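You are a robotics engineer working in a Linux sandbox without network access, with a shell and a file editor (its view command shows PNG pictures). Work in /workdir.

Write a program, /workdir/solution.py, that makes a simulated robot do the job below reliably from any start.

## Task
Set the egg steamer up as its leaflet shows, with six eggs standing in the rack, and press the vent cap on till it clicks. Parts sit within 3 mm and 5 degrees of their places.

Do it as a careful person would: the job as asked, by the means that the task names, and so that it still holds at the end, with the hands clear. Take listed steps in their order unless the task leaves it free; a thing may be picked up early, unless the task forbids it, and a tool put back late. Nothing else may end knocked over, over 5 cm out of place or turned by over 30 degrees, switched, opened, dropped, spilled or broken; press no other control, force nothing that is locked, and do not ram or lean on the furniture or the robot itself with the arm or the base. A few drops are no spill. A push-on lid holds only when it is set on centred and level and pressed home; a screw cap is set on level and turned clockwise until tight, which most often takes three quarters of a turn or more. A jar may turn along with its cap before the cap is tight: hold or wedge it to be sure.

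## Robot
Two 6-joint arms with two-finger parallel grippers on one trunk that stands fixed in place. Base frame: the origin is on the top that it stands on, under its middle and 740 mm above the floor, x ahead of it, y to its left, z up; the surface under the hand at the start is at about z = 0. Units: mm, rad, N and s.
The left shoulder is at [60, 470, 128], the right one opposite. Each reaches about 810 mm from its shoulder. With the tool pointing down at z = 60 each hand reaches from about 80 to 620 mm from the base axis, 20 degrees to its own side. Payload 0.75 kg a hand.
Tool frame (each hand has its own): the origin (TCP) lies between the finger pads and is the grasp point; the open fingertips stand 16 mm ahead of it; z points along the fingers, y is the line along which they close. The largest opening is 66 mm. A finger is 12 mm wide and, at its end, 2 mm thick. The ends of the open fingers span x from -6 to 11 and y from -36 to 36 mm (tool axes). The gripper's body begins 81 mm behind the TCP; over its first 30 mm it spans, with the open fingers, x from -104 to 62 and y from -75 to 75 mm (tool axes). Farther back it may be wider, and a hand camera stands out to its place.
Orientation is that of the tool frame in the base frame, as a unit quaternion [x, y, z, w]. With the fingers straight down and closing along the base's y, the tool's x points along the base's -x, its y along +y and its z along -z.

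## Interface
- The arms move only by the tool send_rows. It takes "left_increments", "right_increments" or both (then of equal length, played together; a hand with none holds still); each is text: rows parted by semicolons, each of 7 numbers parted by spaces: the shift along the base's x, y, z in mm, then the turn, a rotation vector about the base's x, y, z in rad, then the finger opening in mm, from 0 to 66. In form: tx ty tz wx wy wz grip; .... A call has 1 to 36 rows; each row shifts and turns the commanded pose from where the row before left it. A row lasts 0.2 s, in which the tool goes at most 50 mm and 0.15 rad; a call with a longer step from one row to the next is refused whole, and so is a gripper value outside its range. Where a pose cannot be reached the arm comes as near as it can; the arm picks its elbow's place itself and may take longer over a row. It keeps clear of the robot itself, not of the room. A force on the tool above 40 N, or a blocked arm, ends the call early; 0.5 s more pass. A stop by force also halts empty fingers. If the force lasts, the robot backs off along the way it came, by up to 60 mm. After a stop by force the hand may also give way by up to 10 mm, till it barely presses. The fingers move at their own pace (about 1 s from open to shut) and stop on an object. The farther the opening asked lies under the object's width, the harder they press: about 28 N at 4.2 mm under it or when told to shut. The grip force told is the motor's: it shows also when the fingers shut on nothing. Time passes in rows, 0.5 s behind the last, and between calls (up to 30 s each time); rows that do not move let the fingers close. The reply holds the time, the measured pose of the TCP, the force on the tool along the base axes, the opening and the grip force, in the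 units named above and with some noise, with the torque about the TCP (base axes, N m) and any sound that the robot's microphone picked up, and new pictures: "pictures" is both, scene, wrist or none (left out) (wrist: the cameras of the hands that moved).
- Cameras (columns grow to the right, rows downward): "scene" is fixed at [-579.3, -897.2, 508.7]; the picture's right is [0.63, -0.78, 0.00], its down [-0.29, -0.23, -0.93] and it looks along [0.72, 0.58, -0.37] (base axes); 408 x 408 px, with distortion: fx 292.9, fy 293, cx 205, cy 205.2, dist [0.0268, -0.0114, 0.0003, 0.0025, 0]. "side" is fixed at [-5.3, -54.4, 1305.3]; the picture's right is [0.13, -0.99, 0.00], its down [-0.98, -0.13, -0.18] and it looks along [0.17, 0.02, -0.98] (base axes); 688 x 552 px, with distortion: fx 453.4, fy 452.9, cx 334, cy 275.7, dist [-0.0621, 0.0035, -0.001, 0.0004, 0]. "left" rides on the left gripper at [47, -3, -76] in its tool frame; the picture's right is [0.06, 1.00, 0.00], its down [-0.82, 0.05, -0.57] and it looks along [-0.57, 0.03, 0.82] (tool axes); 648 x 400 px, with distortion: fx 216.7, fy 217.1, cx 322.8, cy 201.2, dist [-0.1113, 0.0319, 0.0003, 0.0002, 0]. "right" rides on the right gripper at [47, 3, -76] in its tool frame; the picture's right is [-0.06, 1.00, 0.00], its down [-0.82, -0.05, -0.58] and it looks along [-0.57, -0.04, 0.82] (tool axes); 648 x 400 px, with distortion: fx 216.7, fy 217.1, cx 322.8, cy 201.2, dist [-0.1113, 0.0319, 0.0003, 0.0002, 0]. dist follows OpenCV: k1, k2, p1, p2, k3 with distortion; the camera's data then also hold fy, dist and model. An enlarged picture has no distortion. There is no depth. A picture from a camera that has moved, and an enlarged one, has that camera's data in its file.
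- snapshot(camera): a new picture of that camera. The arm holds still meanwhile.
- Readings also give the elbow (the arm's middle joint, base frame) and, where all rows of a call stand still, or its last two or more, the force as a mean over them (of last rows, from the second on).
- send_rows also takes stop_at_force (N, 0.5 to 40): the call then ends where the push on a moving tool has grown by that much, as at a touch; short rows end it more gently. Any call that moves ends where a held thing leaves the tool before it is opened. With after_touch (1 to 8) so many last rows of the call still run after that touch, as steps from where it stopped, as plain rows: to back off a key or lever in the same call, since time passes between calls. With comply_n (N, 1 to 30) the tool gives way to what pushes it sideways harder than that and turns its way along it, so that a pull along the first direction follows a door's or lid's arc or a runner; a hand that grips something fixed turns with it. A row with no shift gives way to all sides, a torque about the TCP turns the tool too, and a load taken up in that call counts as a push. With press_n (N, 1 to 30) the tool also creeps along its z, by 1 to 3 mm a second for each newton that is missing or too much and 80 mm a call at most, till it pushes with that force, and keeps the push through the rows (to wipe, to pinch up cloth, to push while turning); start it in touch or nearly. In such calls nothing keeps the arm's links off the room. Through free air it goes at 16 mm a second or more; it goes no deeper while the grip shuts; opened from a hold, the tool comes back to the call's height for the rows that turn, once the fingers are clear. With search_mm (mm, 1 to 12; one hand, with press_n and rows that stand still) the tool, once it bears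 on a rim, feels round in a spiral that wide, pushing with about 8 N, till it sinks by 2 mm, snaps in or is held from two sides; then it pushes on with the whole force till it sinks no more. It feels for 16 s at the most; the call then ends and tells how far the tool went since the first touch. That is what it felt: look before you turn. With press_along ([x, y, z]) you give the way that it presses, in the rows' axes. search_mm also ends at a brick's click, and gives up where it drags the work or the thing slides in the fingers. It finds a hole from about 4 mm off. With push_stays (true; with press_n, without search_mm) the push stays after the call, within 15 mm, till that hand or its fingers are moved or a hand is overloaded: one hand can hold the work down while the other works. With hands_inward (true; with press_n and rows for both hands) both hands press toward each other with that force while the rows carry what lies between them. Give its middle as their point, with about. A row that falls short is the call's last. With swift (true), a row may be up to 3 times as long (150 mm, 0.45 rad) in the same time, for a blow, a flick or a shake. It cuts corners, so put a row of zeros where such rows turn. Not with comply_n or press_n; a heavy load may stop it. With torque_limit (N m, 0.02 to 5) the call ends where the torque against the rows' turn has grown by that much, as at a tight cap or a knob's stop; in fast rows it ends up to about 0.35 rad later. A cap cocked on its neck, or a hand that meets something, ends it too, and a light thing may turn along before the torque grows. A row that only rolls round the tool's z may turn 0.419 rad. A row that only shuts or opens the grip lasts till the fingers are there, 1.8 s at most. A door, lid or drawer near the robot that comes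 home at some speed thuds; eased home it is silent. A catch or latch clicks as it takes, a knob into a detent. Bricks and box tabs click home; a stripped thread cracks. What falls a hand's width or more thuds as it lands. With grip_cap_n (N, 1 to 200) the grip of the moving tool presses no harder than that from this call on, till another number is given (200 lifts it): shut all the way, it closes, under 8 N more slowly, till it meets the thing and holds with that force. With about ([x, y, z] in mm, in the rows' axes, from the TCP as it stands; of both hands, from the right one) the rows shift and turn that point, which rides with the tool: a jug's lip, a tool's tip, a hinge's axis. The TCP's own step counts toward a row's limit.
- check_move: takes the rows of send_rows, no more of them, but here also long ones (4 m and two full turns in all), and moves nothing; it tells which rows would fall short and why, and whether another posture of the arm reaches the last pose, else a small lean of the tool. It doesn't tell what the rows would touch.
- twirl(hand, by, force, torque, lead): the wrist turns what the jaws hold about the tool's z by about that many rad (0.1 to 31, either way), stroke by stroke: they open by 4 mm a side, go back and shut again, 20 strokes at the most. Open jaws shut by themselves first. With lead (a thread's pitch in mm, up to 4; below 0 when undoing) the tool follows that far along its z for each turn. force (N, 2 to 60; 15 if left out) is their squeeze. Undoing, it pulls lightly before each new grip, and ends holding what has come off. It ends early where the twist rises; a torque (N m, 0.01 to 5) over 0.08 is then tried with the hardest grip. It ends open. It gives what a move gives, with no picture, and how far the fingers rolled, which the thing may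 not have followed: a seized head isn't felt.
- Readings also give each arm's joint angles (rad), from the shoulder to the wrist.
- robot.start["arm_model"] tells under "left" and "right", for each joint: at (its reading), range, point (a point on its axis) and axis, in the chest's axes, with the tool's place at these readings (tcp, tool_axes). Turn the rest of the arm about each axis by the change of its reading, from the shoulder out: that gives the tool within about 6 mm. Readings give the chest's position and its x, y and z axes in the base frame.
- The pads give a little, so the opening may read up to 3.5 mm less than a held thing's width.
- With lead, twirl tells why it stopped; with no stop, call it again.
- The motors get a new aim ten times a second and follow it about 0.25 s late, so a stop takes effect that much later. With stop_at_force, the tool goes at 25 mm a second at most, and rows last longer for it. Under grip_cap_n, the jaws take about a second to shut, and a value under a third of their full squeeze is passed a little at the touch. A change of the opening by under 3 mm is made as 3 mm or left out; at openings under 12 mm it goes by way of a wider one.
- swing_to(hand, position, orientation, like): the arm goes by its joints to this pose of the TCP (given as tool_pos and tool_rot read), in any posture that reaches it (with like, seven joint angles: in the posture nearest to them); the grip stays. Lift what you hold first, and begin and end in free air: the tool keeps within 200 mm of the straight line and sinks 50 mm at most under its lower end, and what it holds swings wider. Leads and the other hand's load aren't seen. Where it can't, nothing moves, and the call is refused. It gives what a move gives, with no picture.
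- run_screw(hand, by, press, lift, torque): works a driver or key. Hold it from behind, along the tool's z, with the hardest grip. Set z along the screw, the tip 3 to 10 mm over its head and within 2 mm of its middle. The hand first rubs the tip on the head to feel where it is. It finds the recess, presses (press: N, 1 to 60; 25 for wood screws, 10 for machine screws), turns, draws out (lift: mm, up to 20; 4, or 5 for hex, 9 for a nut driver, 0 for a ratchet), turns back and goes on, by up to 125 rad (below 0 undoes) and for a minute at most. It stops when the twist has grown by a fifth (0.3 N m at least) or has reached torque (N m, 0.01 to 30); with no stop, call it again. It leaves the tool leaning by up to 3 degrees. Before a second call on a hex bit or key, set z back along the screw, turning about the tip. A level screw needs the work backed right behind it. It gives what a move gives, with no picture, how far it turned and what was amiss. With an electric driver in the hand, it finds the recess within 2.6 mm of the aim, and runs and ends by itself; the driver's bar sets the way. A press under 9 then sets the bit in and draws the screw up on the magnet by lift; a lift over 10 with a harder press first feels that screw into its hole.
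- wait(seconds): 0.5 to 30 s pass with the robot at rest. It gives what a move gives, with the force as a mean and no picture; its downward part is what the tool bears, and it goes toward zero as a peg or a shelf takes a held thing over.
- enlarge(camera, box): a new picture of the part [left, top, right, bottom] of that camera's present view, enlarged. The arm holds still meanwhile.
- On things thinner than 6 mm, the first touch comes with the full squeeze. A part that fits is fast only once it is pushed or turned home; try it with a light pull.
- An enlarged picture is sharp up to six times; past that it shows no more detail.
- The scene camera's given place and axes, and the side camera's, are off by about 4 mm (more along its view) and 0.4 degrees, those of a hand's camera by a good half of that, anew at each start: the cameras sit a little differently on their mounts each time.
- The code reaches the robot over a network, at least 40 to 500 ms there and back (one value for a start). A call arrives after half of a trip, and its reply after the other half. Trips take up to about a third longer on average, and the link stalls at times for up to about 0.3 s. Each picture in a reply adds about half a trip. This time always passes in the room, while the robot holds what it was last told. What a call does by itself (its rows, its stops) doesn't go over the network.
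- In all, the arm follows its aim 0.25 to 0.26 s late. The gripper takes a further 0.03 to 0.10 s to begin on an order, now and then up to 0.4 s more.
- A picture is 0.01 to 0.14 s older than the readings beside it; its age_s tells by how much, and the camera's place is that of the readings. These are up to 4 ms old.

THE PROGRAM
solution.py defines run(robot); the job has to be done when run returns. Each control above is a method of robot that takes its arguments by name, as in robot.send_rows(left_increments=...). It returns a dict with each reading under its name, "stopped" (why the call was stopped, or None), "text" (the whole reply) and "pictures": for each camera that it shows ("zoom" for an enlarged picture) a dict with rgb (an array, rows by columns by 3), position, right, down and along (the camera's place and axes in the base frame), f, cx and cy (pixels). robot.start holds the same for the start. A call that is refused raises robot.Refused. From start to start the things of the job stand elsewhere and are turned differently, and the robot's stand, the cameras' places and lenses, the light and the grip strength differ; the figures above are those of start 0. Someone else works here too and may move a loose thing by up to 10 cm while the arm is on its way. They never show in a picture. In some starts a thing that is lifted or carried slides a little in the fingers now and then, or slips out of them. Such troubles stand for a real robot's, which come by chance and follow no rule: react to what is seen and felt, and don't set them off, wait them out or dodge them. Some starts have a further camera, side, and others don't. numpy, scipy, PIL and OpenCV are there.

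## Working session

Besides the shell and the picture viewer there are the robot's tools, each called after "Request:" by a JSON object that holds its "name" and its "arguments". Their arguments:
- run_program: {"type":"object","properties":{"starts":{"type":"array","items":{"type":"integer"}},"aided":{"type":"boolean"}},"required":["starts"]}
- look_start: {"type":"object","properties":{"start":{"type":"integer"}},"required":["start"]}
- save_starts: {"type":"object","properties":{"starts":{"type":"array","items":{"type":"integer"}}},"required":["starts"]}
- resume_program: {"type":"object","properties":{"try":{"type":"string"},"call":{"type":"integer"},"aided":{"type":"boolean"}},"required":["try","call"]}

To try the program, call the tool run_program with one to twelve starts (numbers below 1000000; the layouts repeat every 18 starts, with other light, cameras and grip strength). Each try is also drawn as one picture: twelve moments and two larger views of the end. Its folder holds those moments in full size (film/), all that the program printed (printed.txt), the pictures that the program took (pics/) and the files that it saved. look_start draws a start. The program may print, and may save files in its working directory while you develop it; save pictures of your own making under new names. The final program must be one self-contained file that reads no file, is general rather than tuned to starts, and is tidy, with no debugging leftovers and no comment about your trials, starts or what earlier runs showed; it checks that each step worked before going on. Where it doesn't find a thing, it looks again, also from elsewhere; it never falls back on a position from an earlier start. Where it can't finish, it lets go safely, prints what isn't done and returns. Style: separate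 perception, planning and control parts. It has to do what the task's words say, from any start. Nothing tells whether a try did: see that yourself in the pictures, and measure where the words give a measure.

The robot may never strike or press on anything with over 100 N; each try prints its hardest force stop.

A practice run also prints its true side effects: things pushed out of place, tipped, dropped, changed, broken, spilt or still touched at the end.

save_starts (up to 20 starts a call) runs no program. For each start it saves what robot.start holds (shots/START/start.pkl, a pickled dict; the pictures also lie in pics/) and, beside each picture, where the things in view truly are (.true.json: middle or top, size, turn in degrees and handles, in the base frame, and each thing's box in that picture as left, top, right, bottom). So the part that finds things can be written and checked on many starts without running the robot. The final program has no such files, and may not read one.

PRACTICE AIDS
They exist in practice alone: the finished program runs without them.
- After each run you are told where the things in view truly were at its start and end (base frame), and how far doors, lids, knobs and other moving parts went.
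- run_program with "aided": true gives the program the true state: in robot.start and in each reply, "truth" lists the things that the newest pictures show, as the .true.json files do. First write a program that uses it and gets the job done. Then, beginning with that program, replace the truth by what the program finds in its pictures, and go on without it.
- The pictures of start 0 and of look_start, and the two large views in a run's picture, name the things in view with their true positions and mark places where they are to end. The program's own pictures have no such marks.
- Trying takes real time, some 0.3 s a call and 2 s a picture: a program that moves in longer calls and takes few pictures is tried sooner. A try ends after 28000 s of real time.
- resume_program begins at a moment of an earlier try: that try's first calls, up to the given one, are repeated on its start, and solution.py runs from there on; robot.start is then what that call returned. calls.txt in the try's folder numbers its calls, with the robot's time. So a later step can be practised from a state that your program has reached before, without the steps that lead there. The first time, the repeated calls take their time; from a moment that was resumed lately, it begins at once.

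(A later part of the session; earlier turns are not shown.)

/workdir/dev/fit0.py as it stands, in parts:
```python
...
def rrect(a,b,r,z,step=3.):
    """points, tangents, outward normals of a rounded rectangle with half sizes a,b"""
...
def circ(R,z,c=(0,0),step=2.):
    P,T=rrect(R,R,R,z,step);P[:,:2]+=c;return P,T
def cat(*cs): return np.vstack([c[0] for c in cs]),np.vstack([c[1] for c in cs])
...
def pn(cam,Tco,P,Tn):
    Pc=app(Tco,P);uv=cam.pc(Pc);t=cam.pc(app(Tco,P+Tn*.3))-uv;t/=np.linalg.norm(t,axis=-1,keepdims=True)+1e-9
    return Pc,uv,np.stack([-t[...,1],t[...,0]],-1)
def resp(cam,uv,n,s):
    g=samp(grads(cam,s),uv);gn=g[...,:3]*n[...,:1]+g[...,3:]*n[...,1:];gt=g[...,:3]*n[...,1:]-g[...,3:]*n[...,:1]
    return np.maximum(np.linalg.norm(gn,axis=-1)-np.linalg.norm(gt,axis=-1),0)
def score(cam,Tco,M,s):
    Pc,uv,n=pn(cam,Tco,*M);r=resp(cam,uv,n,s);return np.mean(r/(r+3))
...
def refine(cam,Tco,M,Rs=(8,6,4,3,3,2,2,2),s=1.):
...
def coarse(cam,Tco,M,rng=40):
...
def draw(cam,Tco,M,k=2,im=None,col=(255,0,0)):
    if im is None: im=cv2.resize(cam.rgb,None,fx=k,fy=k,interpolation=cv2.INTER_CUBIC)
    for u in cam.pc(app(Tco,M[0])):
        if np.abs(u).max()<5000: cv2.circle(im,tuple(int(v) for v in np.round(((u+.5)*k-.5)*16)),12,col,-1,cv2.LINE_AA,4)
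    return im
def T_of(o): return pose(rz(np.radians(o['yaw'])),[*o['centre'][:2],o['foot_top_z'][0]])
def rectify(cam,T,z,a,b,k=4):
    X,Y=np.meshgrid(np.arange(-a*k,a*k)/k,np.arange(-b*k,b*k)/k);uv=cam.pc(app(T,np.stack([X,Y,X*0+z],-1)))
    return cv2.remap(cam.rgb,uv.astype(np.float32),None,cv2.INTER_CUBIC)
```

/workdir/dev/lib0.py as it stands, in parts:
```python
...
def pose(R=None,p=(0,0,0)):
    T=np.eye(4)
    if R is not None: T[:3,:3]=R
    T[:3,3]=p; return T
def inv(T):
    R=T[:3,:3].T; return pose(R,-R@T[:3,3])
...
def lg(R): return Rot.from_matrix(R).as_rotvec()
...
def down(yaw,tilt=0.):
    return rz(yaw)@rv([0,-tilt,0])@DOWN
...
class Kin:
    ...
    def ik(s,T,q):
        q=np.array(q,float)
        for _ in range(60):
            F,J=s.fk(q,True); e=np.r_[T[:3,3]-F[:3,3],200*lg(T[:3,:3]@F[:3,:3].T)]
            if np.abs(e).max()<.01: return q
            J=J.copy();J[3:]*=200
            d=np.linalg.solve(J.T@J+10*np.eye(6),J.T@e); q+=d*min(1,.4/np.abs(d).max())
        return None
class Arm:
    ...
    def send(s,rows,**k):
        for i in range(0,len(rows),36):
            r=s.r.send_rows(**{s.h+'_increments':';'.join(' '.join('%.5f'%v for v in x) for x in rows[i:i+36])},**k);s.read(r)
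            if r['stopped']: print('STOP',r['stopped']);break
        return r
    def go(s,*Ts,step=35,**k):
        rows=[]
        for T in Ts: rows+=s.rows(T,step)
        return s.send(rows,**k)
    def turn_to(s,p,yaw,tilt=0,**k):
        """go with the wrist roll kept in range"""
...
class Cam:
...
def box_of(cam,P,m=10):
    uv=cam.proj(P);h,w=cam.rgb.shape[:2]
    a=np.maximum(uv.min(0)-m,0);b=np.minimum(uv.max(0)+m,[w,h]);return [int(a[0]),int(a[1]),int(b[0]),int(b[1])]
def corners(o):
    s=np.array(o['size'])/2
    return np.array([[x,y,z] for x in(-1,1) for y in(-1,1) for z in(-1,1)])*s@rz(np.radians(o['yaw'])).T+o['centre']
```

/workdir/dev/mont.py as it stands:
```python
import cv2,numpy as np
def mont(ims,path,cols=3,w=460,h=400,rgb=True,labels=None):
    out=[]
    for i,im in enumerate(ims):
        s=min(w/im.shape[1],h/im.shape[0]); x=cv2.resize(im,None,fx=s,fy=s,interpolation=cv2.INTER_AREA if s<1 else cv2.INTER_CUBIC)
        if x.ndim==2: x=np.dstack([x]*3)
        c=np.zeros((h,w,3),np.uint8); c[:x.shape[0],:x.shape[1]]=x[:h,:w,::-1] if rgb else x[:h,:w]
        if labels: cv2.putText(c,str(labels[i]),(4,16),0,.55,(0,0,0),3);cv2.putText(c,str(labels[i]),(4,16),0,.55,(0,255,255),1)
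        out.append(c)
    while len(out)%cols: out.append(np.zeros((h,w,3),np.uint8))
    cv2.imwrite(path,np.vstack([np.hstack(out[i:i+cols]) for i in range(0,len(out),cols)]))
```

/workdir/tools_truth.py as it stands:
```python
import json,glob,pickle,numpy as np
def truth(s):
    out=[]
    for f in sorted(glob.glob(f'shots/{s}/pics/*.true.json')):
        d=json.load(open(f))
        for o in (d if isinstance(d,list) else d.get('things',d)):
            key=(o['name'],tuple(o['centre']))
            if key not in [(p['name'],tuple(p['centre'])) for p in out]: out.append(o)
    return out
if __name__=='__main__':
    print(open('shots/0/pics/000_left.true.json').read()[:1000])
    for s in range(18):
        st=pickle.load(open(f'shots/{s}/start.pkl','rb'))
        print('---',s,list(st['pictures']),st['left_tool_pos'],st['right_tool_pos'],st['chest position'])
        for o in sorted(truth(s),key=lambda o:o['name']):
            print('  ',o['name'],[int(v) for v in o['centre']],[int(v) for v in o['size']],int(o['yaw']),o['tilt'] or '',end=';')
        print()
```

View /workdir/tmp/m0.png

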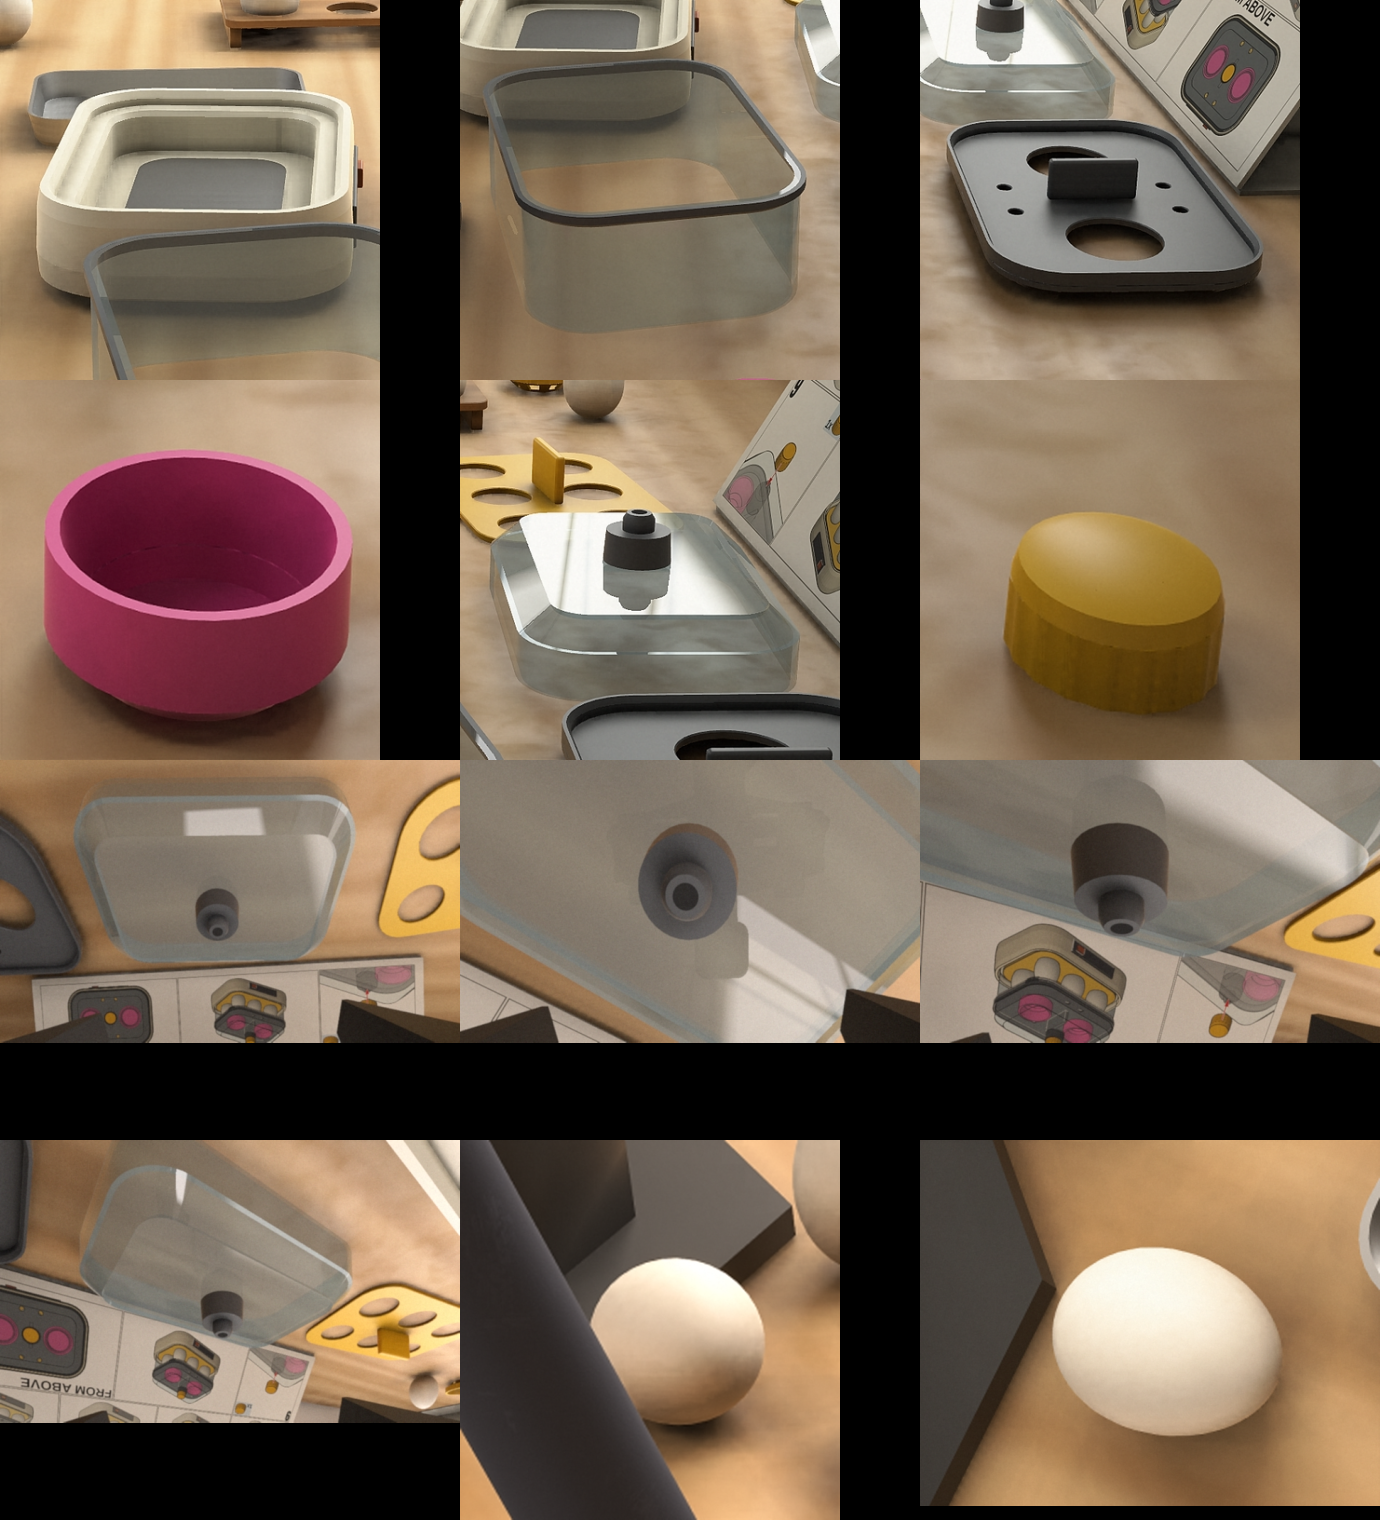

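```bash
cd /workdir; cat > tmp/t2.py <<'E'
import sys;sys.path.insert(0,'dev')
from fit0 import *;from mont import *
from scipy.optimize import least_squares
L=sum([pickle.load(open(f'runs/{r}/log.pkl','rb')) for r in('005_start1','006_start2','006_start10')],[])
# ring: ('r',a,b,r,z) or ('c',R,z,[centres]) ; free flags
def build(rings): 
    return cat(*[rrect(*g[1:5]) if g[0]=='r' else cat(*[circ(g[1],g[2],c) for c in g[3]]) for g in rings])
H6=[(x,y) for x in(-59,0,59) for y in(-29,29)]
MOD={'steamer base':[['r',102.5,72.5,36,51],['r',99,69,32,51],['r',70,40,20,22]],
'water dish':[['r',84.5,54.5,18,19],['r',82.5,52.5,16,19]],
'egg rack':[['r',93,63,28,3],['c',18.7,3,H6]],
'clear collar':[['r',99.5,69.5,33,60],['r',96,66,29,60]],
'upper tier':[['r',101.5,71.5,35,15],['c',25.3,9,[(-50,0),(50,0)]],['c',4,9,[(x,y) for x in(-16,16) for y in(-46,46)]]],
'steamer lid':[['r',97,67,30,22],['r',82,52,18,35],['c',15.5,52,[(0,0)]],['c',4,63,[(0,0)]]]}
name=sys.argv[1];rings=MOD[name]
V=[l for l in L if l['name']==name];cams=[Cam(l['zoom']) for l in V]
M=build(rings);Ts=[]
for l,c in zip(V,cams):
    T=coarse(c,inv(c.T)@T_of(l['o']),M,60);T=refine(c,T,M);Ts.append(T)
    print(l['cam'],round(score(c,T,M,1.),2),np.round((c.T@T)[:3,3]-T_of(l['o'])[:3,3],1),np.round(np.degrees(lg((c.T@T)[:3,:3]@T_of(l['o'])[:3,:3].T)),1))
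pickle.dump((V,Ts,rings),open(f'tmp/{name}.pkl','wb'))
mont([draw(c,T,M,1) for c,T in zip(cams,Ts)],'tmp/a.png',4,345,240,labels=list(range(len(V))))
E
for n in "steamer base" "water dish" "egg rack" "clear collar" "upper tier" "steamer lid"; do echo $n; python3 tmp/t2.py "$n"; cp tmp/a.png "tmp/a_${n// /_}.png"; done
```

```text
steamer base
side 0.65 [ 2.6  5.9 30.7] [1.3 2.  0.8]
left 0.62 [ 6.4 -3.1  6.4] [ 0.2 -6.3  1.7]
left 0.61 [  4.8 -10.3  -2.7] [-0.5 -0.5  1.1]
left 0.55 [  2.   -2.5 -10.6] [ 1.  -1.1  1.5]
right 0.63 [ 0.3 17.2 -9.7] [7.1 1.1 0.5]
right 0.62 [ 5.7 17.  -2.7] [ 2.3 -1.2  1.1]
right 0.67 [-0.3  7.5  6.6] [ 1.  -0.1  1.1]
scene 0.59 [ -3.  -41.7   9. ] [-0.6  0.3  0.4]
side 0.59 [  0.    4.6 -16.3] [ 2.  -3.3  0.5]
right 0.59 [-13.5  -9.    9.7] [-1.9 -1.2  0.2]
right 0.61 [-19.4 -19.    6.1] [-1.6  4.  -0.4]
right 0.41 [-8.4  0.7 -2.2] [-0.3  3.5 -0.4]
right 0.59 [-8.2  2.8  1. ] [ 1.   0.2 -0.3]
scene 0.53 [ 0.6 -8.1 -1. ] [-0.3  0.   0. ]
side 0.64 [-7.3 -7.6 12.1] [-2.9  2.9  0.6]
water dish
side 0.75 [11.  -2.6 -5.7] [-0.7 -0.8  0.3]
left 0.82 [ 4.5  0.1 -2.4] [-0.5 -1.8  1.4]
left 0.74 [ 4.2 -1.4  1. ] [-0.7 -0.5  1.1]
left 0.7 [ 1.6  4.  -2.2] [ 1.4 -2.4  1.4]
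scene 0.67 [-0.3 -1.8 -4.1] [-0.   0.2  0.1]
side 0.75 [-0.4 -1.  -6.5] [0.  0.1 0. ]
scene 0.77 [  0.6 -13.4   1.5] [-0.2  0.3 -0.2]
side 0.76 [ -1.3   0.1 -11.1] [0.1 0.2 0.1]
egg rack
side 0.84 [10.2 -1.7 -1.5] [-0.3  0.2  0.2]
left 0.83 [ 3.9  1.2 -2.4] [ 0.3 -0.9  1.4]
left 0.81 [ 3.8 -1.6  1.1] [-0.2 -0.2  0.8]
left 0.82 [ 0.6  2.8 -4.6] [ 1.  -0.2  1.2]
scene 0.62 [ 0.7 -0.5 -3.8] [-0.1 -0.1 -0.4]
side 0.81 [ 0.9 -0.4 -8.1] [ 0.3  0.2 -0.3]
scene 0.47 [ 6.2 -0.6 -3.2] [-0.  -0.  -0.1]
side 0.83 [  1.    0.9 -14.8] [ 0.4  0.1 -0. ]
clear collar
side 0.74 [10.9 -2.6  0.6] [-0.8 -0.6 -0.1]
right 0.59 [ 3.7 15.8 -7.7] [6.  0.1 0.1]
right 0.65 [ 4.5 11.3  2.5] [1.3 0.4 1. ]
right 0.65 [ 0.8  9.4 -0.4] [ 0.6 -2.7  0.5]
scene 0.67 [ 0.   0.3 -4.9] [-0.3  0.  -2.3]
side 0.54 [ 1.2 -3.  -9.2] [-1.1 -2.1 -0.9]
scene 0.74 [ 3.5 -0.9 -3.6] [1.  0.  0.9]
side 0.7 [-1.9 -0.  -9. ] [0.3 0.3 0.2]
upper tier
side 0.73 [11.5 -1.6  2.8] [ 0.3 -0.3 -0. ]
right 0.75 [ 7.5  9.6 -7.1] [ 3.9 -0.9  0.3]
right 0.69 [ 8.5 11.1  4.5] [0.  0.2 0.8]
right 0.76 [ 2.2 10.  -1.7] [ 0.5 -0.9  0.3]
scene 0.8 [ 1.6  4.1 -4.2] [-0.  -0.2  0.2]
side 0.75 [-2.8 -1.8 -0.7] [-0.   1.7  0. ]
scene 0.79 [ 7.4  0.9 -2.2] [-0.2 -0.2  0.3]
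side 0.7 [-2.9 -1.1 -6.1] [0.2 0.7 0.3]
steamer lid
side 0.66 [ 8.7 -0.5  6.9] [0.1 0.4 0.4]
right 0.7 [ 1.7  9.5 12. ] [ 0.6 -1.   0.8]
scene 0.6 [-0.7 -6.   0.5] [-0.2  0.1 -0.6]
side 0.6 [-2.4 -2.7  2. ] [-0.5  0.4 -0.7]
right 0.61 [-12.5  -1.2   8.1] [ 1.   2.6 -0. ]
right 0.58 [-9.1  2.7  5.3] [1.2 2.3 0.3]
right 0.62 [-12.5  -9.8  -2.4] [-0.3 -0.5 -1.2]
right 0.19 [-6.4 -4.5  5. ] [ 0.1  2.1 -1.3]
right 0.27 [ 4.4 -0.2 -8.2] [ 0.4 -0.6 -1.8]
right 0.54 [-4.5 -9.1 -7.4] [ 0.6  1.1 -1.2]
scene 0.67 [ 0.5 -7.7  4.5] [-0.3 -0.4 -0.6]
side 0.55 [-3.1 -1.2 -3.6] [-0.7  0.4 -0.2]
```

View /workdir/tmp/a_steamer_base.png

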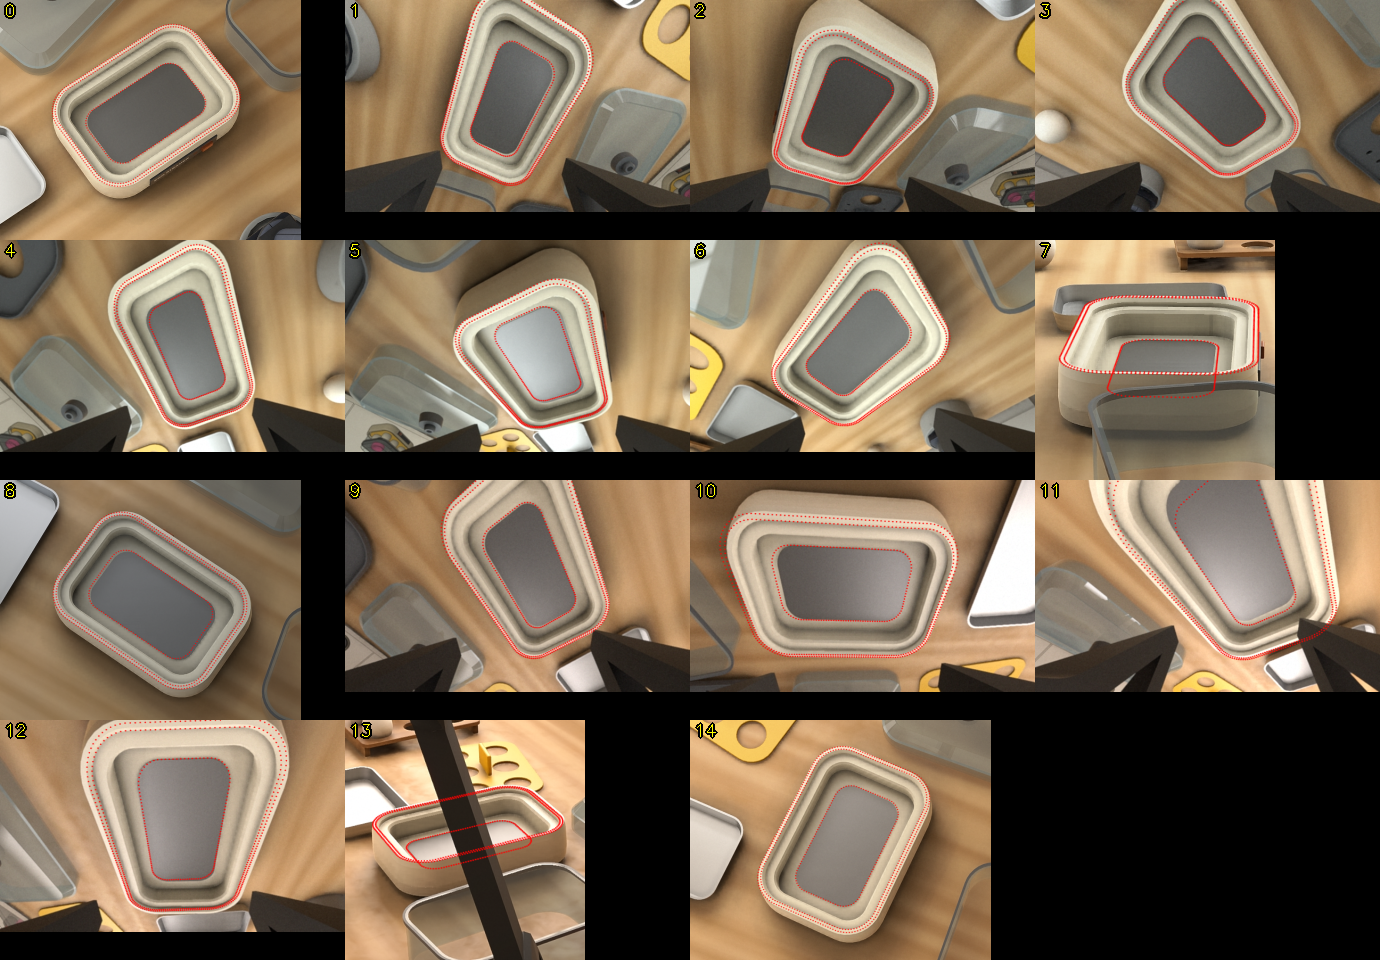

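```bash
cd /workdir; cat > tmp/t3.py <<'E'
import sys;sys.path.insert(0,'dev')
from fit0 import *;from mont import *
V,Ts,rings=pickle.load(open(f'tmp/steamer base.pkl','rb'))
a=cv2.resize(V[7]['zoom']['rgb'][70:340],None,fx=2.4,fy=2.4,interpolation=cv2.INTER_CUBIC)
c=Cam(V[14]['zoom']);T=T_of(V[14]['o']);T[:3,3]+=[-1.5,0,-9];im=rectify(c,inv(c.T)@T,51,115,85,4)
for x in range(-110,111,10): cv2.line(im,(460+x*4,335),(460+x*4,345 if x%50 else 360),(255,0,0),1)
for x in range(-80,81,10): cv2.line(im,(455,340+x*4),(465 if x%50 else 480,340+x*4),(255,0,0),1)
mont([a,im],'tmp/a.png',1,980,680)
print(c.T[:3,3],V[14]['o'])
E
python3 tmp/t3.py
```

```text
[ -16.3 -197.2 1185.9] {'name': 'steamer base', 'centre': [243.0, 9.0, 26.0], 'size': [214.0, 158.0, 51.0], 'yaw': 176.0, 'tilt': 0, 'foot_top_z': [0.0, 51.0]}
```

View /workdir/tmp/a.png

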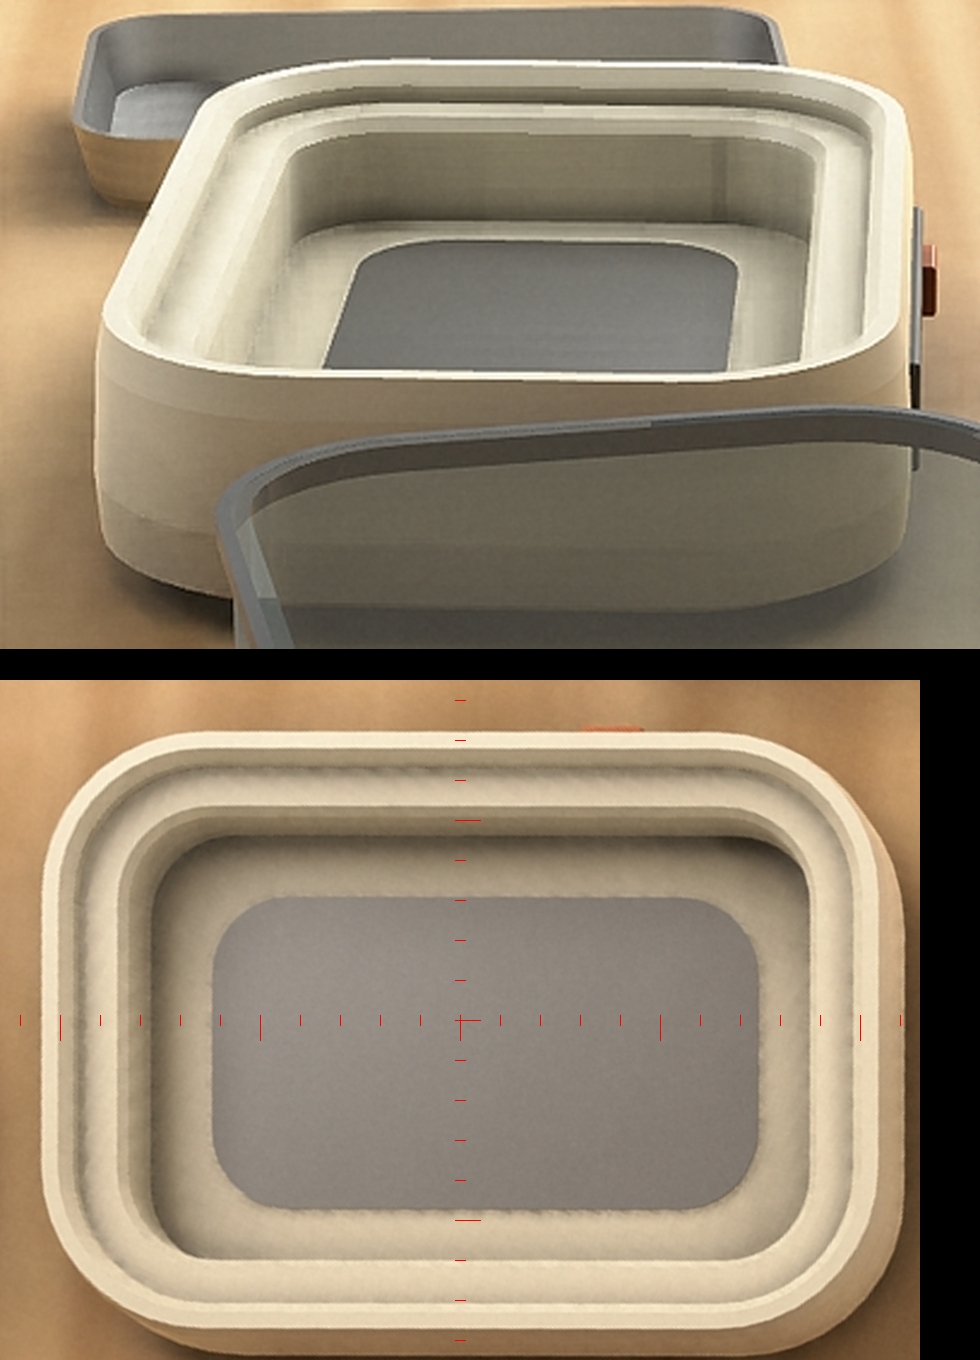

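```bash
cd /workdir; cat > tmp/t4.py <<'E'
import sys;sys.path.insert(0,'dev')
from fit0 import *;from mont import *
def build(rings): 
    return cat(*[rrect(*g[1:5]) if g[0]=='r' else cat(*[circ(g[1],g[2],c) for c in g[3]]) for g in rings])
name=sys.argv[1]
V,Ts,rings=pickle.load(open(f'tmp/{name}.pkl','rb'))
if len(sys.argv)>2 and sys.argv[2]: rings=eval(sys.argv[2])
cams=[Cam(l['zoom']) for l in V]
# params free: all except first ring's z (and first ring's a,b if pinned)
pin=len(sys.argv)>3
for it in range(4):
    M=build(rings)
    for i,(l,c) in enumerate(zip(V,cams)):
        cand=[refine(c,Ts[i],M,(4,3,2,2))]
        if it<2: cand+=[refine(c,coarse(c,inv(c.T)@T_of(l['o']),M,50),M),refine(c,Ts[i],M,(16,12,8,6,4,3,2,2))]
        Ts[i]=max(cand,key=lambda T:score(c,T,M,1.))
    for k,g in enumerate(rings):
        for j in ([1,2,3,4] if g[0]=='r' else [1,2]):
            if k==0 and (j==4 or (pin and j<3)): continue
            best=None
            for d in np.arange(-3,3.01,.25)*(1 if it<2 else .4):
                h=list(g);h[j]+=d;m=build([h]);s=np.mean([score(c,T,m,1.) for c,T in zip(cams,Ts)])
                if best is None or s>best[0]: best=(s,h[j])
            g[j]=round(float(best[1]),2)
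    print([g[:5] if g[0]=='r' else g[:3] for g in rings])
M=build(rings)
for l,c,T in zip(V,cams,Ts):
    print(l['cam'],round(score(c,T,M,1.),2),np.round((c.T@T)[:3,3]-T_of(l['o'])[:3,3],1),np.round(np.degrees(lg((c.T@T)[:3,:3]@T_of(l['o'])[:3,:3].T)),1))
pickle.dump((V,Ts,rings),open(f'tmp/{name}.pkl','wb'))
g=rings[0];H=V[0]['o']['size'][2]
ds=np.arange(-24,5,.25);zs=np.arange(-2,min(H,62)+3,.25)
good=[(c,T) for c,T in zip(cams,Ts) if score(c,T,M,1.)>.45]
P0,Tn=rrect(*g[1:4],0,6);N=np.c_[Tn[:,1],-Tn[:,0],Tn[:,2]]
S=np.zeros((len(zs),len(ds)))
for c,T in good:
    for a,z in enumerate(zs):
        P=P0[None]+ds[:,None,None]*N[None]+[0,0,z];Pc,uv,n=pn(c,T,P,Tn[None]);r=resp(c,uv,n,.8);S[a]+=(r/(r+2)).mean(1)
S/=len(good);im=cv2.applyColorMap(np.uint8(np.clip((S-S.min())/(S.max()-S.min()),0,1)*255),cv2.COLORMAP_TURBO)[::-1]
im=cv2.resize(im,None,fx=3,fy=3,interpolation=cv2.INTER_NEAREST)
for z in range(0,int(zs[-1]),5): y=int((zs[-1]-z)*12+1);cv2.line(im,(0,y),(8,y),(255,255,255));cv2.putText(im,str(z),(10,y+4),0,.4,(255,255,255))
for a in range(int(g[1]-23),int(g[1]+5)):
    x=int((a-g[1]+24)*12+1);cv2.line(im,(x,0),(x,4 if a%5 else 10),(255,255,255))
    if a%5==0: cv2.putText(im,str(a),(x-10,22),0,.4,(255,255,255))
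cv2.imwrite(f'tmp/c_{name}.png',im)
from scipy.ndimage import maximum_filter
pk=np.argwhere((S==maximum_filter(S,7)));pk=sorted(pk,key=lambda p:-S[tuple(p)])[:10]
print([(round(g[1]+ds[j],2),zs[i].item(),round(S[i,j].item(),2)) for i,j in pk])
E
(python3 tmp/t4.py "steamer base" "[['r',104.5,74.5,39,51],['r',100.5,70.5,35,51],['r',70,40,20,22]]" | sed 's/np.float64//g'; python3 tmp/t4.py "water dish" "" p; python3 tmp/t4.py "egg rack" "" p ) > tmp/o1 &
(python3 tmp/t4.py "clear collar" "" p;python3 tmp/t4.py "upper tier" "" p;python3 tmp/t4.py "steamer lid" "" p) > tmp/o2; wait; cat tmp/o1 tmp/o2 | sed 's/np.float64//g' | grep -v '^s'
python3 -c "
import cv2,numpy as np,glob
I=[cv2.imread('tmp/c_'+n+'.png') for n in ('steamer base','clear collar','steamer lid','water dish','upper tier')]
P=lambda i,h:np.vstack([i,np.zeros((h-len(i),i.shape[1],3),np.uint8)])
cv2.imwrite('tmp/a.png',np.hstack([P(i,820) for i in I[:3]]+[P(np.vstack(I[3:]),820)]))"
```

```text
[['r', 104.5, 74.5, 39.5, 51], ['r', 100.25, 73.5, 32.0, 51.5], ['r', 70.0, 40.0, 19.75, 21.25]]
[['r', 104.5, 74.25, 40.0, 51], ['r', 100.25, 74.25, 33.25, 51.25], ['r', 70.0, 40.0, 20.5, 20.5]]
[['r', 104.5, 74.25, 40.0, 51], ['r', 100.25, 74.25, 33.25, 51.05], ['r', 70.1, 40.2, 20.5, 20.3]]
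[['r', 104.5, 74.25, 40.0, 51], ['r', 100.25, 74.25, 33.25, 51.15], ['r', 70.1, 40.2, 20.5, 20.3]]
left 0.83 [ 4.2 -3.5  0.2] [-0.  -1.4  1.7]
left 0.83 [ 3.2 -5.5  3. ] [-0.5 -0.2  1.1]
left 0.76 [ 3.1 -0.8 -2.6] [ 0.6 -0.2  1.5]
right 0.74 [ 2.8 16.4 -4.3] [ 1.1 -6.5  1.1]
right 0.67 [ 5.8 17.3 -2.8] [1.  0.8 1. ]
right 0.83 [-1.4  9.8  2.8] [ 1.5 -0.6  0.8]
right 0.75 [-15.1  -8.    5.1] [-0.9  1.9  0.2]
right 0.81 [-13.6 -17.6  -2.4] [-2.   1.5 -0.5]
right 0.58 [-10.   -9.4   2.7] [-0.7  1.8 -0.6]
right 0.77 [-8.5  1.2  7.3] [1.  2.2 0.4]
[((104.5), 51.0, 0.81), ((97.75), 46.5, 0.75), ((85.75), 40.0, 0.72), ((96.5), 49.5, 0.66), ((94.75), 44.5, 0.65), ((87.25), 44.25, 0.64), ((96.5), 40.5, 0.64), ((87.75), 43.0, 0.63), ((100.25), 51.0, 0.63), ((84.75), 28.0, 0.6)]
[['r', 84.5, 54.5, 20.25, 19], ['r', 84.5, 54.5, 19.0, 19.25]]
[['r', 84.5, 54.5, 20.5, 19], ['r', 84.25, 54.5, 19.75, 19.25]]
[['r', 84.5, 54.5, 20.8, 19], ['r', 84.35, 54.4, 20.45, 19.05]]
[['r', 84.5, 54.5, 21.0, 19], ['r', 84.45, 54.4, 20.55, 19.05]]
left 0.87 [ 4.4  0.4 -0.4] [ 0.4 -1.8  1.5]
left 0.87 [ 4.4 -0.6  1.2] [ 0.2 -1.1  1.5]
left 0.76 [-0.7  2.5 -7.1] [-0.2 -1.7  1.5]
[((84.5), 19.25, 0.88), ((82.25), 19.5, 0.67), ((78.75), -0.25, 0.65), ((78.0), 2.75, 0.59), ((80.0), 3.0, 0.5), ((86.5), 4.75, 0.48), ((76.0), 8.5, 0.43), ((86.5), -1.75, 0.41), ((75.0), 6.5, 0.41), ((89.25), -2.0, 0.41)]
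[['r', 93, 63, 29.75, 3], ['c', 18.7, 3.0]]
[['r', 93, 63, 29.75, 3], ['c', 18.7, 3.0]]
[['r', 93, 63, 29.75, 3], ['c', 18.7, 3.0]]
[['r', 93, 63, 29.85, 3], ['c', 18.7, 3.0]]
left 0.83 [ 3.8  1.3 -2. ] [ 0.4 -0.7  1.4]
left 0.81 [ 3.5 -1.4  1.5] [-0.2 -0.2  0.8]
left 0.82 [ 0.6  2.9 -4.3] [ 1.  -0.2  1.2]
[((92.75), 3.25, 0.78), ((76.75), 3.25, 0.45), ((76.0), 0.25, 0.44), ((89.25), 14.5, 0.31), ((72.5), 12.0, 0.3), ((85.75), 25.5, 0.26), ((84.5), 22.75, 0.25), ((84.0), 30.75, 0.24), ((83.0), 34.5, 0.23), ((89.75), 24.5, 0.23)]
[['r', 99.5, 69.5, 35.0, 60], ['r', 99.0, 66.25, 28.75, 60.75]]
[['r', 99.5, 69.5, 35.75, 60], ['r', 99.0, 66.25, 29.25, 60.75]]
[['r', 99.5, 69.5, 35.95, 60], ['r', 99.1, 66.35, 30.15, 60.65]]
[['r', 99.5, 69.5, 36.25, 60], ['r', 99.1, 66.45, 30.15, 60.65]]
right 0.76 [ 3.2 12.5  1.8] [ 1.6 -1.2  0.7]
right 0.7 [ 6.  10.5  3.7] [ 0.9 -0.9  0.7]
right 0.7 [-1.5  7.9 -3.5] [-0.6 -0.8  0.6]
[((99.5), 60.25, 0.8), ((96.5), 61.25, 0.68), ((97.25), 54.5, 0.57), ((93.75), 62.5, 0.53), ((94.5), 2.25, 0.35), ((96.25), -0.25, 0.34), ((93.75), 4.25, 0.34), ((101.25), 35.25, 0.32), ((102.75), 43.0, 0.31), ((104.0), 39.75, 0.3)]
[['r', 101.5, 71.5, 37.5, 15], ['c', 25.3, 8.25], ['c', 3.75, 8.5]]
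[['r', 101.5, 71.5, 37.75, 15], ['c', 25.05, 8.0], ['c', 3.75, 8.25]]
[['r', 101.5, 71.5, 38.25, 15], ['c', 25.15, 7.8], ['c', 3.85, 8.05]]
[['r', 101.5, 71.5, 37.75, 15], ['c', 25.15, 7.6], ['c', 3.75, 7.95]]
right 0.82 [6.3 7.8 2.1] [-0.8 -1.7  0.6]
right 0.83 [6.6 7.7 9.9] [-0.1 -2.4  0.2]
right 0.78 [ 2.2 10.1 -1.4] [ 0.8 -1.1  0.3]
[((101.5), 15.0, 0.83), ((97.5), 11.5, 0.67), ((102.5), 9.0, 0.66), ((101.5), 5.0, 0.66), ((105.0), 6.25, 0.65), ((104.75), 1.75, 0.65), ((102.75), 1.5, 0.64), ((106.25), 3.5, 0.63), ((103.0), 4.5, 0.62), ((97.5), 6.25, 0.62)]
[['r', 97, 67, 33.0, 22], ['r', 82.0, 52.0, 18.5, 35.25], ['c', 16.0, 51.5], ['c', 3.75, 60.5]]
[['r', 97, 67, 33.25, 22], ['r', 82.0, 52.0, 19.0, 35.5], ['c', 16.0, 51.5], ['c', 4.0, 60.75]]
[['r', 97, 67, 33.65, 22], ['r', 82.0, 52.0, 18.9, 35.7], ['c', 15.9, 51.7], ['c', 3.9, 60.75]]
[['r', 97, 67, 33.75, 22], ['r', 82.0, 52.0, 19.1, 35.9], ['c', 15.9, 51.6], ['c', 3.9, 60.95]]
right 0.75 [ 2.3  9.7 11.3] [ 0.8 -1.5  0.9]
right 0.63 [-12.4  -1.2   7.8] [ 0.9  2.3 -0.1]
right 0.67 [-6.9  2.  11. ] [1.7 2.  0. ]
right 0.7 [-14.7  -9.7  -2.6] [-0.3  2.4 -1.3]
right 0.22 [-8.  -5.6  8.4] [-1.8  2.9 -2.4]
right 0.26 [ 5.4  1.4 -9.5] [ 0.5 -0.9 -1.6]
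right 0.61 [-6.9 -9.9 -6.1] [ 0.3  2.1 -1.5]
[((97.0), 22.0, 0.72), ((82.0), 35.75, 0.7), ((94.0), 22.0, 0.58), ((95.5), 27.0, 0.51), ((80.5), 32.75, 0.49), ((95.25), 18.5, 0.47), ((94.0), -2.0, 0.4), ((96.5), -2.0, 0.39), ((98.25), 12.25, 0.37), ((101.0), 11.75, 0.35)]
```

View /workdir/tmp/a.png

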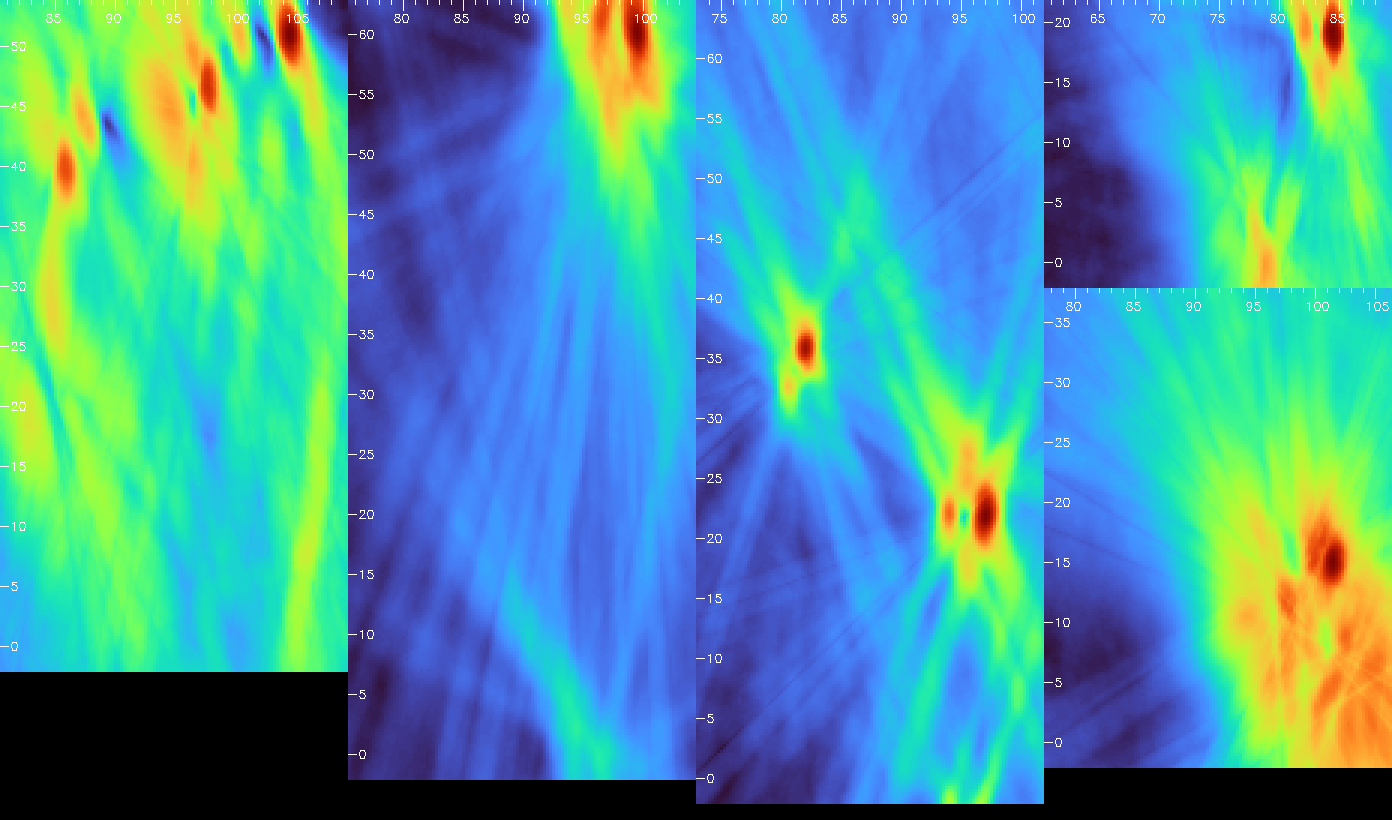

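```bash
cd /workdir
cat > solution.py <<'E'
import sys; sys.path.insert(0,'/workdir/dev')
from lib0 import *
def run(robot):
    A={h:Arm(robot,h) for h in('left','right')}
    tr=robot.start['truth']; log=[]
    A['left'].turn_to([300,600,300],0.3); A['right'].turn_to([300,-600,300],-0.3)
    g=lambda n,i=0:[o for o in tr if o['name']==n][i]
    rng=np.random.default_rng(0)
    def shot(h,o,tag):
        a=A[h]; cam=Cam(robot.start['pictures'][h]); T0=Arm(robot,h).T; cam.T=a.T@inv(T0)@cam.T
        b=box_of(cam,corners(o),15)
        z=robot.enlarge(camera=h,box=b)
        log.append(dict(name=o['name'],o=o,cam=h,zoom=z['pictures']['zoom'],T=a.T,q=a.q,cmd=a.cmd.copy(),F=a.F,tq=a.tq,tag=tag))
    def look(h,o,yaw,dist,el):
        a=A[h]; c=np.array(o['centre'],float)
        tilt=np.radians(90-el-9)
        R=down(yaw,tilt); d=np.array([np.cos(yaw)*np.cos(np.radians(el)),np.sin(yaw)*np.cos(np.radians(el)),-np.sin(np.radians(el))])
        p=c-d*dist-R@[47,0,-76]
        if a.kin.ik(pose(R,p),a.q) is None: return False
        a.turn_to(p,yaw,tilt); a.send([np.r_[np.zeros(6),66]]); shot(h,o,'look'); return True
    for h,n in(('left','egg rack'),('right','upper tier')):
        a=A[h];o=g(n);sh=a.kin.pt[1];az=np.arctan2(o['centre'][1]-sh[1],o['centre'][0]-sh[0])
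        look(h,o,az,230,81)
        for d in [(0,0,-1),(0,0,1),(1,0,0),(-1,0,0),(0,1,0),(0,-1,0)]:
            for k in range(3):
                a.go(pose(None,np.array(d)*8)@a.cmd);shot(h,o,str(d))
        for k in range(14):
            look(h,o,az+rng.uniform(-2,2),rng.uniform(190,300),rng.uniform(55,95))
        for n2 in (('steamer base','water dish') if h=='left' else ('steamer base','clear collar')):
          o=g(n2);az=np.arctan2(o['centre'][1]-sh[1],o['centre'][0]-sh[0])
          for k in range(6):
            look(h,o,az+rng.uniform(-1.5,1.5),rng.uniform(230,300),rng.uniform(60,90))
        a.turn_to([300,600 if h=='left' else -600,300],0)
    pickle.dump((log,robot.start['arm_model']),open('log.pkl','wb'))
E
```

```text
(no output)
```

Request:
{"name": "run_program", "arguments": {"starts": [12,3], "aided": true}}

```text
start 12: the program ran to its end; ended at 276 s after 235 calls; force stops 0; side effects: none; picture: runs/007_start12/film.png
truly, at the start (base frame, mm): steamer base middle [210.0, -5.0, 26.0], turned 155.0 degrees; water dish middle [276.0, 223.0, 10.0], turned -90.0 degrees; egg rack middle [413.0, 249.0, 17.0], turned -89.0 degrees; clear collar middle [275.0, -240.0, 30.0], turned -92.0 degrees; upper tier middle [443.0, -230.0, 18.0], turned -89.0 degrees; omelette cup middle [149.0, -327.0, 13.0], turned 157.0 degrees; omelette cup middle [429.0, -399.0, 13.0], turned 74.0 degrees; steamer lid middle [440.0, -1.0, 32.0], turned -85.0 degrees; white egg middle [93.0, 275.0, 28.0], turned -83.0 degrees; white egg middle [535.0, 404.0, 28.0], turned -177.0 degrees; white egg middle [574.0, 297.0, 28.0], turned 159.0 degrees; white egg middle [281.0, 396.0, 36.0], turned 0.0 degrees; white egg middle [106.0,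 155.0, 28.0], turned 19.0 degrees; white egg middle [399.0, 524.0, 28.0], turned 8.0 degrees; vent cap middle [221.0, -427.0, 8.0], turned -41.0 degrees; steamer leaflet middle [640.0, -30.0, 133.0], turned -89.0 degrees
truly, at the end (base frame, mm): steamer base middle [210.0, -5.0, 26.0], turned 155.0 degrees; water dish middle [276.0, 223.0, 10.0], turned -90.0 degrees; egg rack middle [413.0, 249.0, 17.0], turned -89.0 degrees; clear collar middle [275.0, -240.0, 30.0], turned -92.0 degrees; upper tier middle [443.0, -230.0, 18.0], turned -89.0 degrees; omelette cup middle [149.0, -327.0, 13.0], turned 157.0 degrees; omelette cup middle [429.0, -399.0, 13.0], turned 74.0 degrees; steamer lid middle [440.0, -1.0, 32.0], turned -85.0 degrees; white egg middle [93.0, 275.0, 28.0], turned -83.0 degrees; white egg middle [535.0, 404.0, 28.0], turned -177.0 degrees; white egg middle [574.0, 297.0, 28.0], turned 159.0 degrees; white egg middle [281.0, 396.0, 36.0], turned 0.0 degrees; white egg middle [106.0, 155.0, 28.0], turned 19.0 degrees; white egg middle [399.0, 524.0, 28.0], turned 8.0 degrees; vent cap middle [221.0, -427.0, 8.0], turned -41.0 degrees; funnel middle [425.0, 607.0, 61.0], turned -90.0 degrees

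start 3: the program ran to its end; ended at 325 s after 232 calls; force stops 0; side effects: none; picture: runs/007_start3/film.png
truly, at the start (base frame, mm): steamer base middle [283.0, 0.0, 26.0], turned -90.0 degrees; water dish middle [260.0, 190.0, 10.0], turned 178.0 degrees; egg rack middle [446.0, 257.0, 17.0], turned -91.0 degrees; clear collar middle [248.0, -240.0, 30.0], turned 74.0 degrees; upper tier middle [434.0, -246.0, 18.0], turned -89.0 degrees; omelette cup middle [107.0, -337.0, 13.0], turned 95.0 degrees; omelette cup middle [313.0, -444.0, 13.0], turned 70.0 degrees; steamer lid middle [455.0, 0.0, 32.0], turned -90.0 degrees; white egg middle [295.0, 464.0, 36.0], turned 2.0 degrees; white egg middle [354.0, 466.0, 36.0], turned 2.0 degrees; white egg middle [529.0, 426.0, 28.0], turned -26.0 degrees; white egg middle [279.0, 294.0, 28.0], turned 87.0 degrees; white egg middle [105.0, 274.0, 28.0], turned -37.0 degrees; white egg middle [201.0, 298.0, 28.0], turned -159.0 degrees; vent cap middle [300.0, -523.0, 8.0], turned -33.0 degrees; steamer leaflet middle [639.0, 0.0, 133.0], turned -90.0 degrees
truly, at the end (base frame, mm): steamer base middle [283.0, 0.0, 26.0], turned -90.0 degrees; water dish middle [260.0, 190.0, 10.0], turned 178.0 degrees; egg rack middle [446.0, 257.0, 17.0], turned -91.0 degrees; clear collar middle [248.0, -240.0, 30.0], turned 74.0 degrees; upper tier middle [434.0, -246.0, 18.0], turned -89.0 degrees; omelette cup middle [107.0, -337.0, 13.0], turned 95.0 degrees; omelette cup middle [313.0, -444.0, 13.0], turned 70.0 degrees; steamer lid middle [455.0, 0.0, 32.0], turned -90.0 degrees; white egg middle [295.0, 464.0, 36.0], turned 2.0 degrees; white egg middle [354.0, 466.0, 36.0], turned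 2.0 degrees; white egg middle [529.0, 426.0, 28.0], turned -26.0 degrees; white egg middle [279.0, 294.0, 28.0], turned 87.0 degrees; white egg middle [105.0, 274.0, 28.0], turned -37.0 degrees; white egg middle [201.0, 298.0, 28.0], turned -159.0 degrees; vent cap middle [300.0, -523.0, 8.0], turned -33.0 degrees; funnel middle [425.0, 607.0, 61.0], turned -90.0 degrees
```

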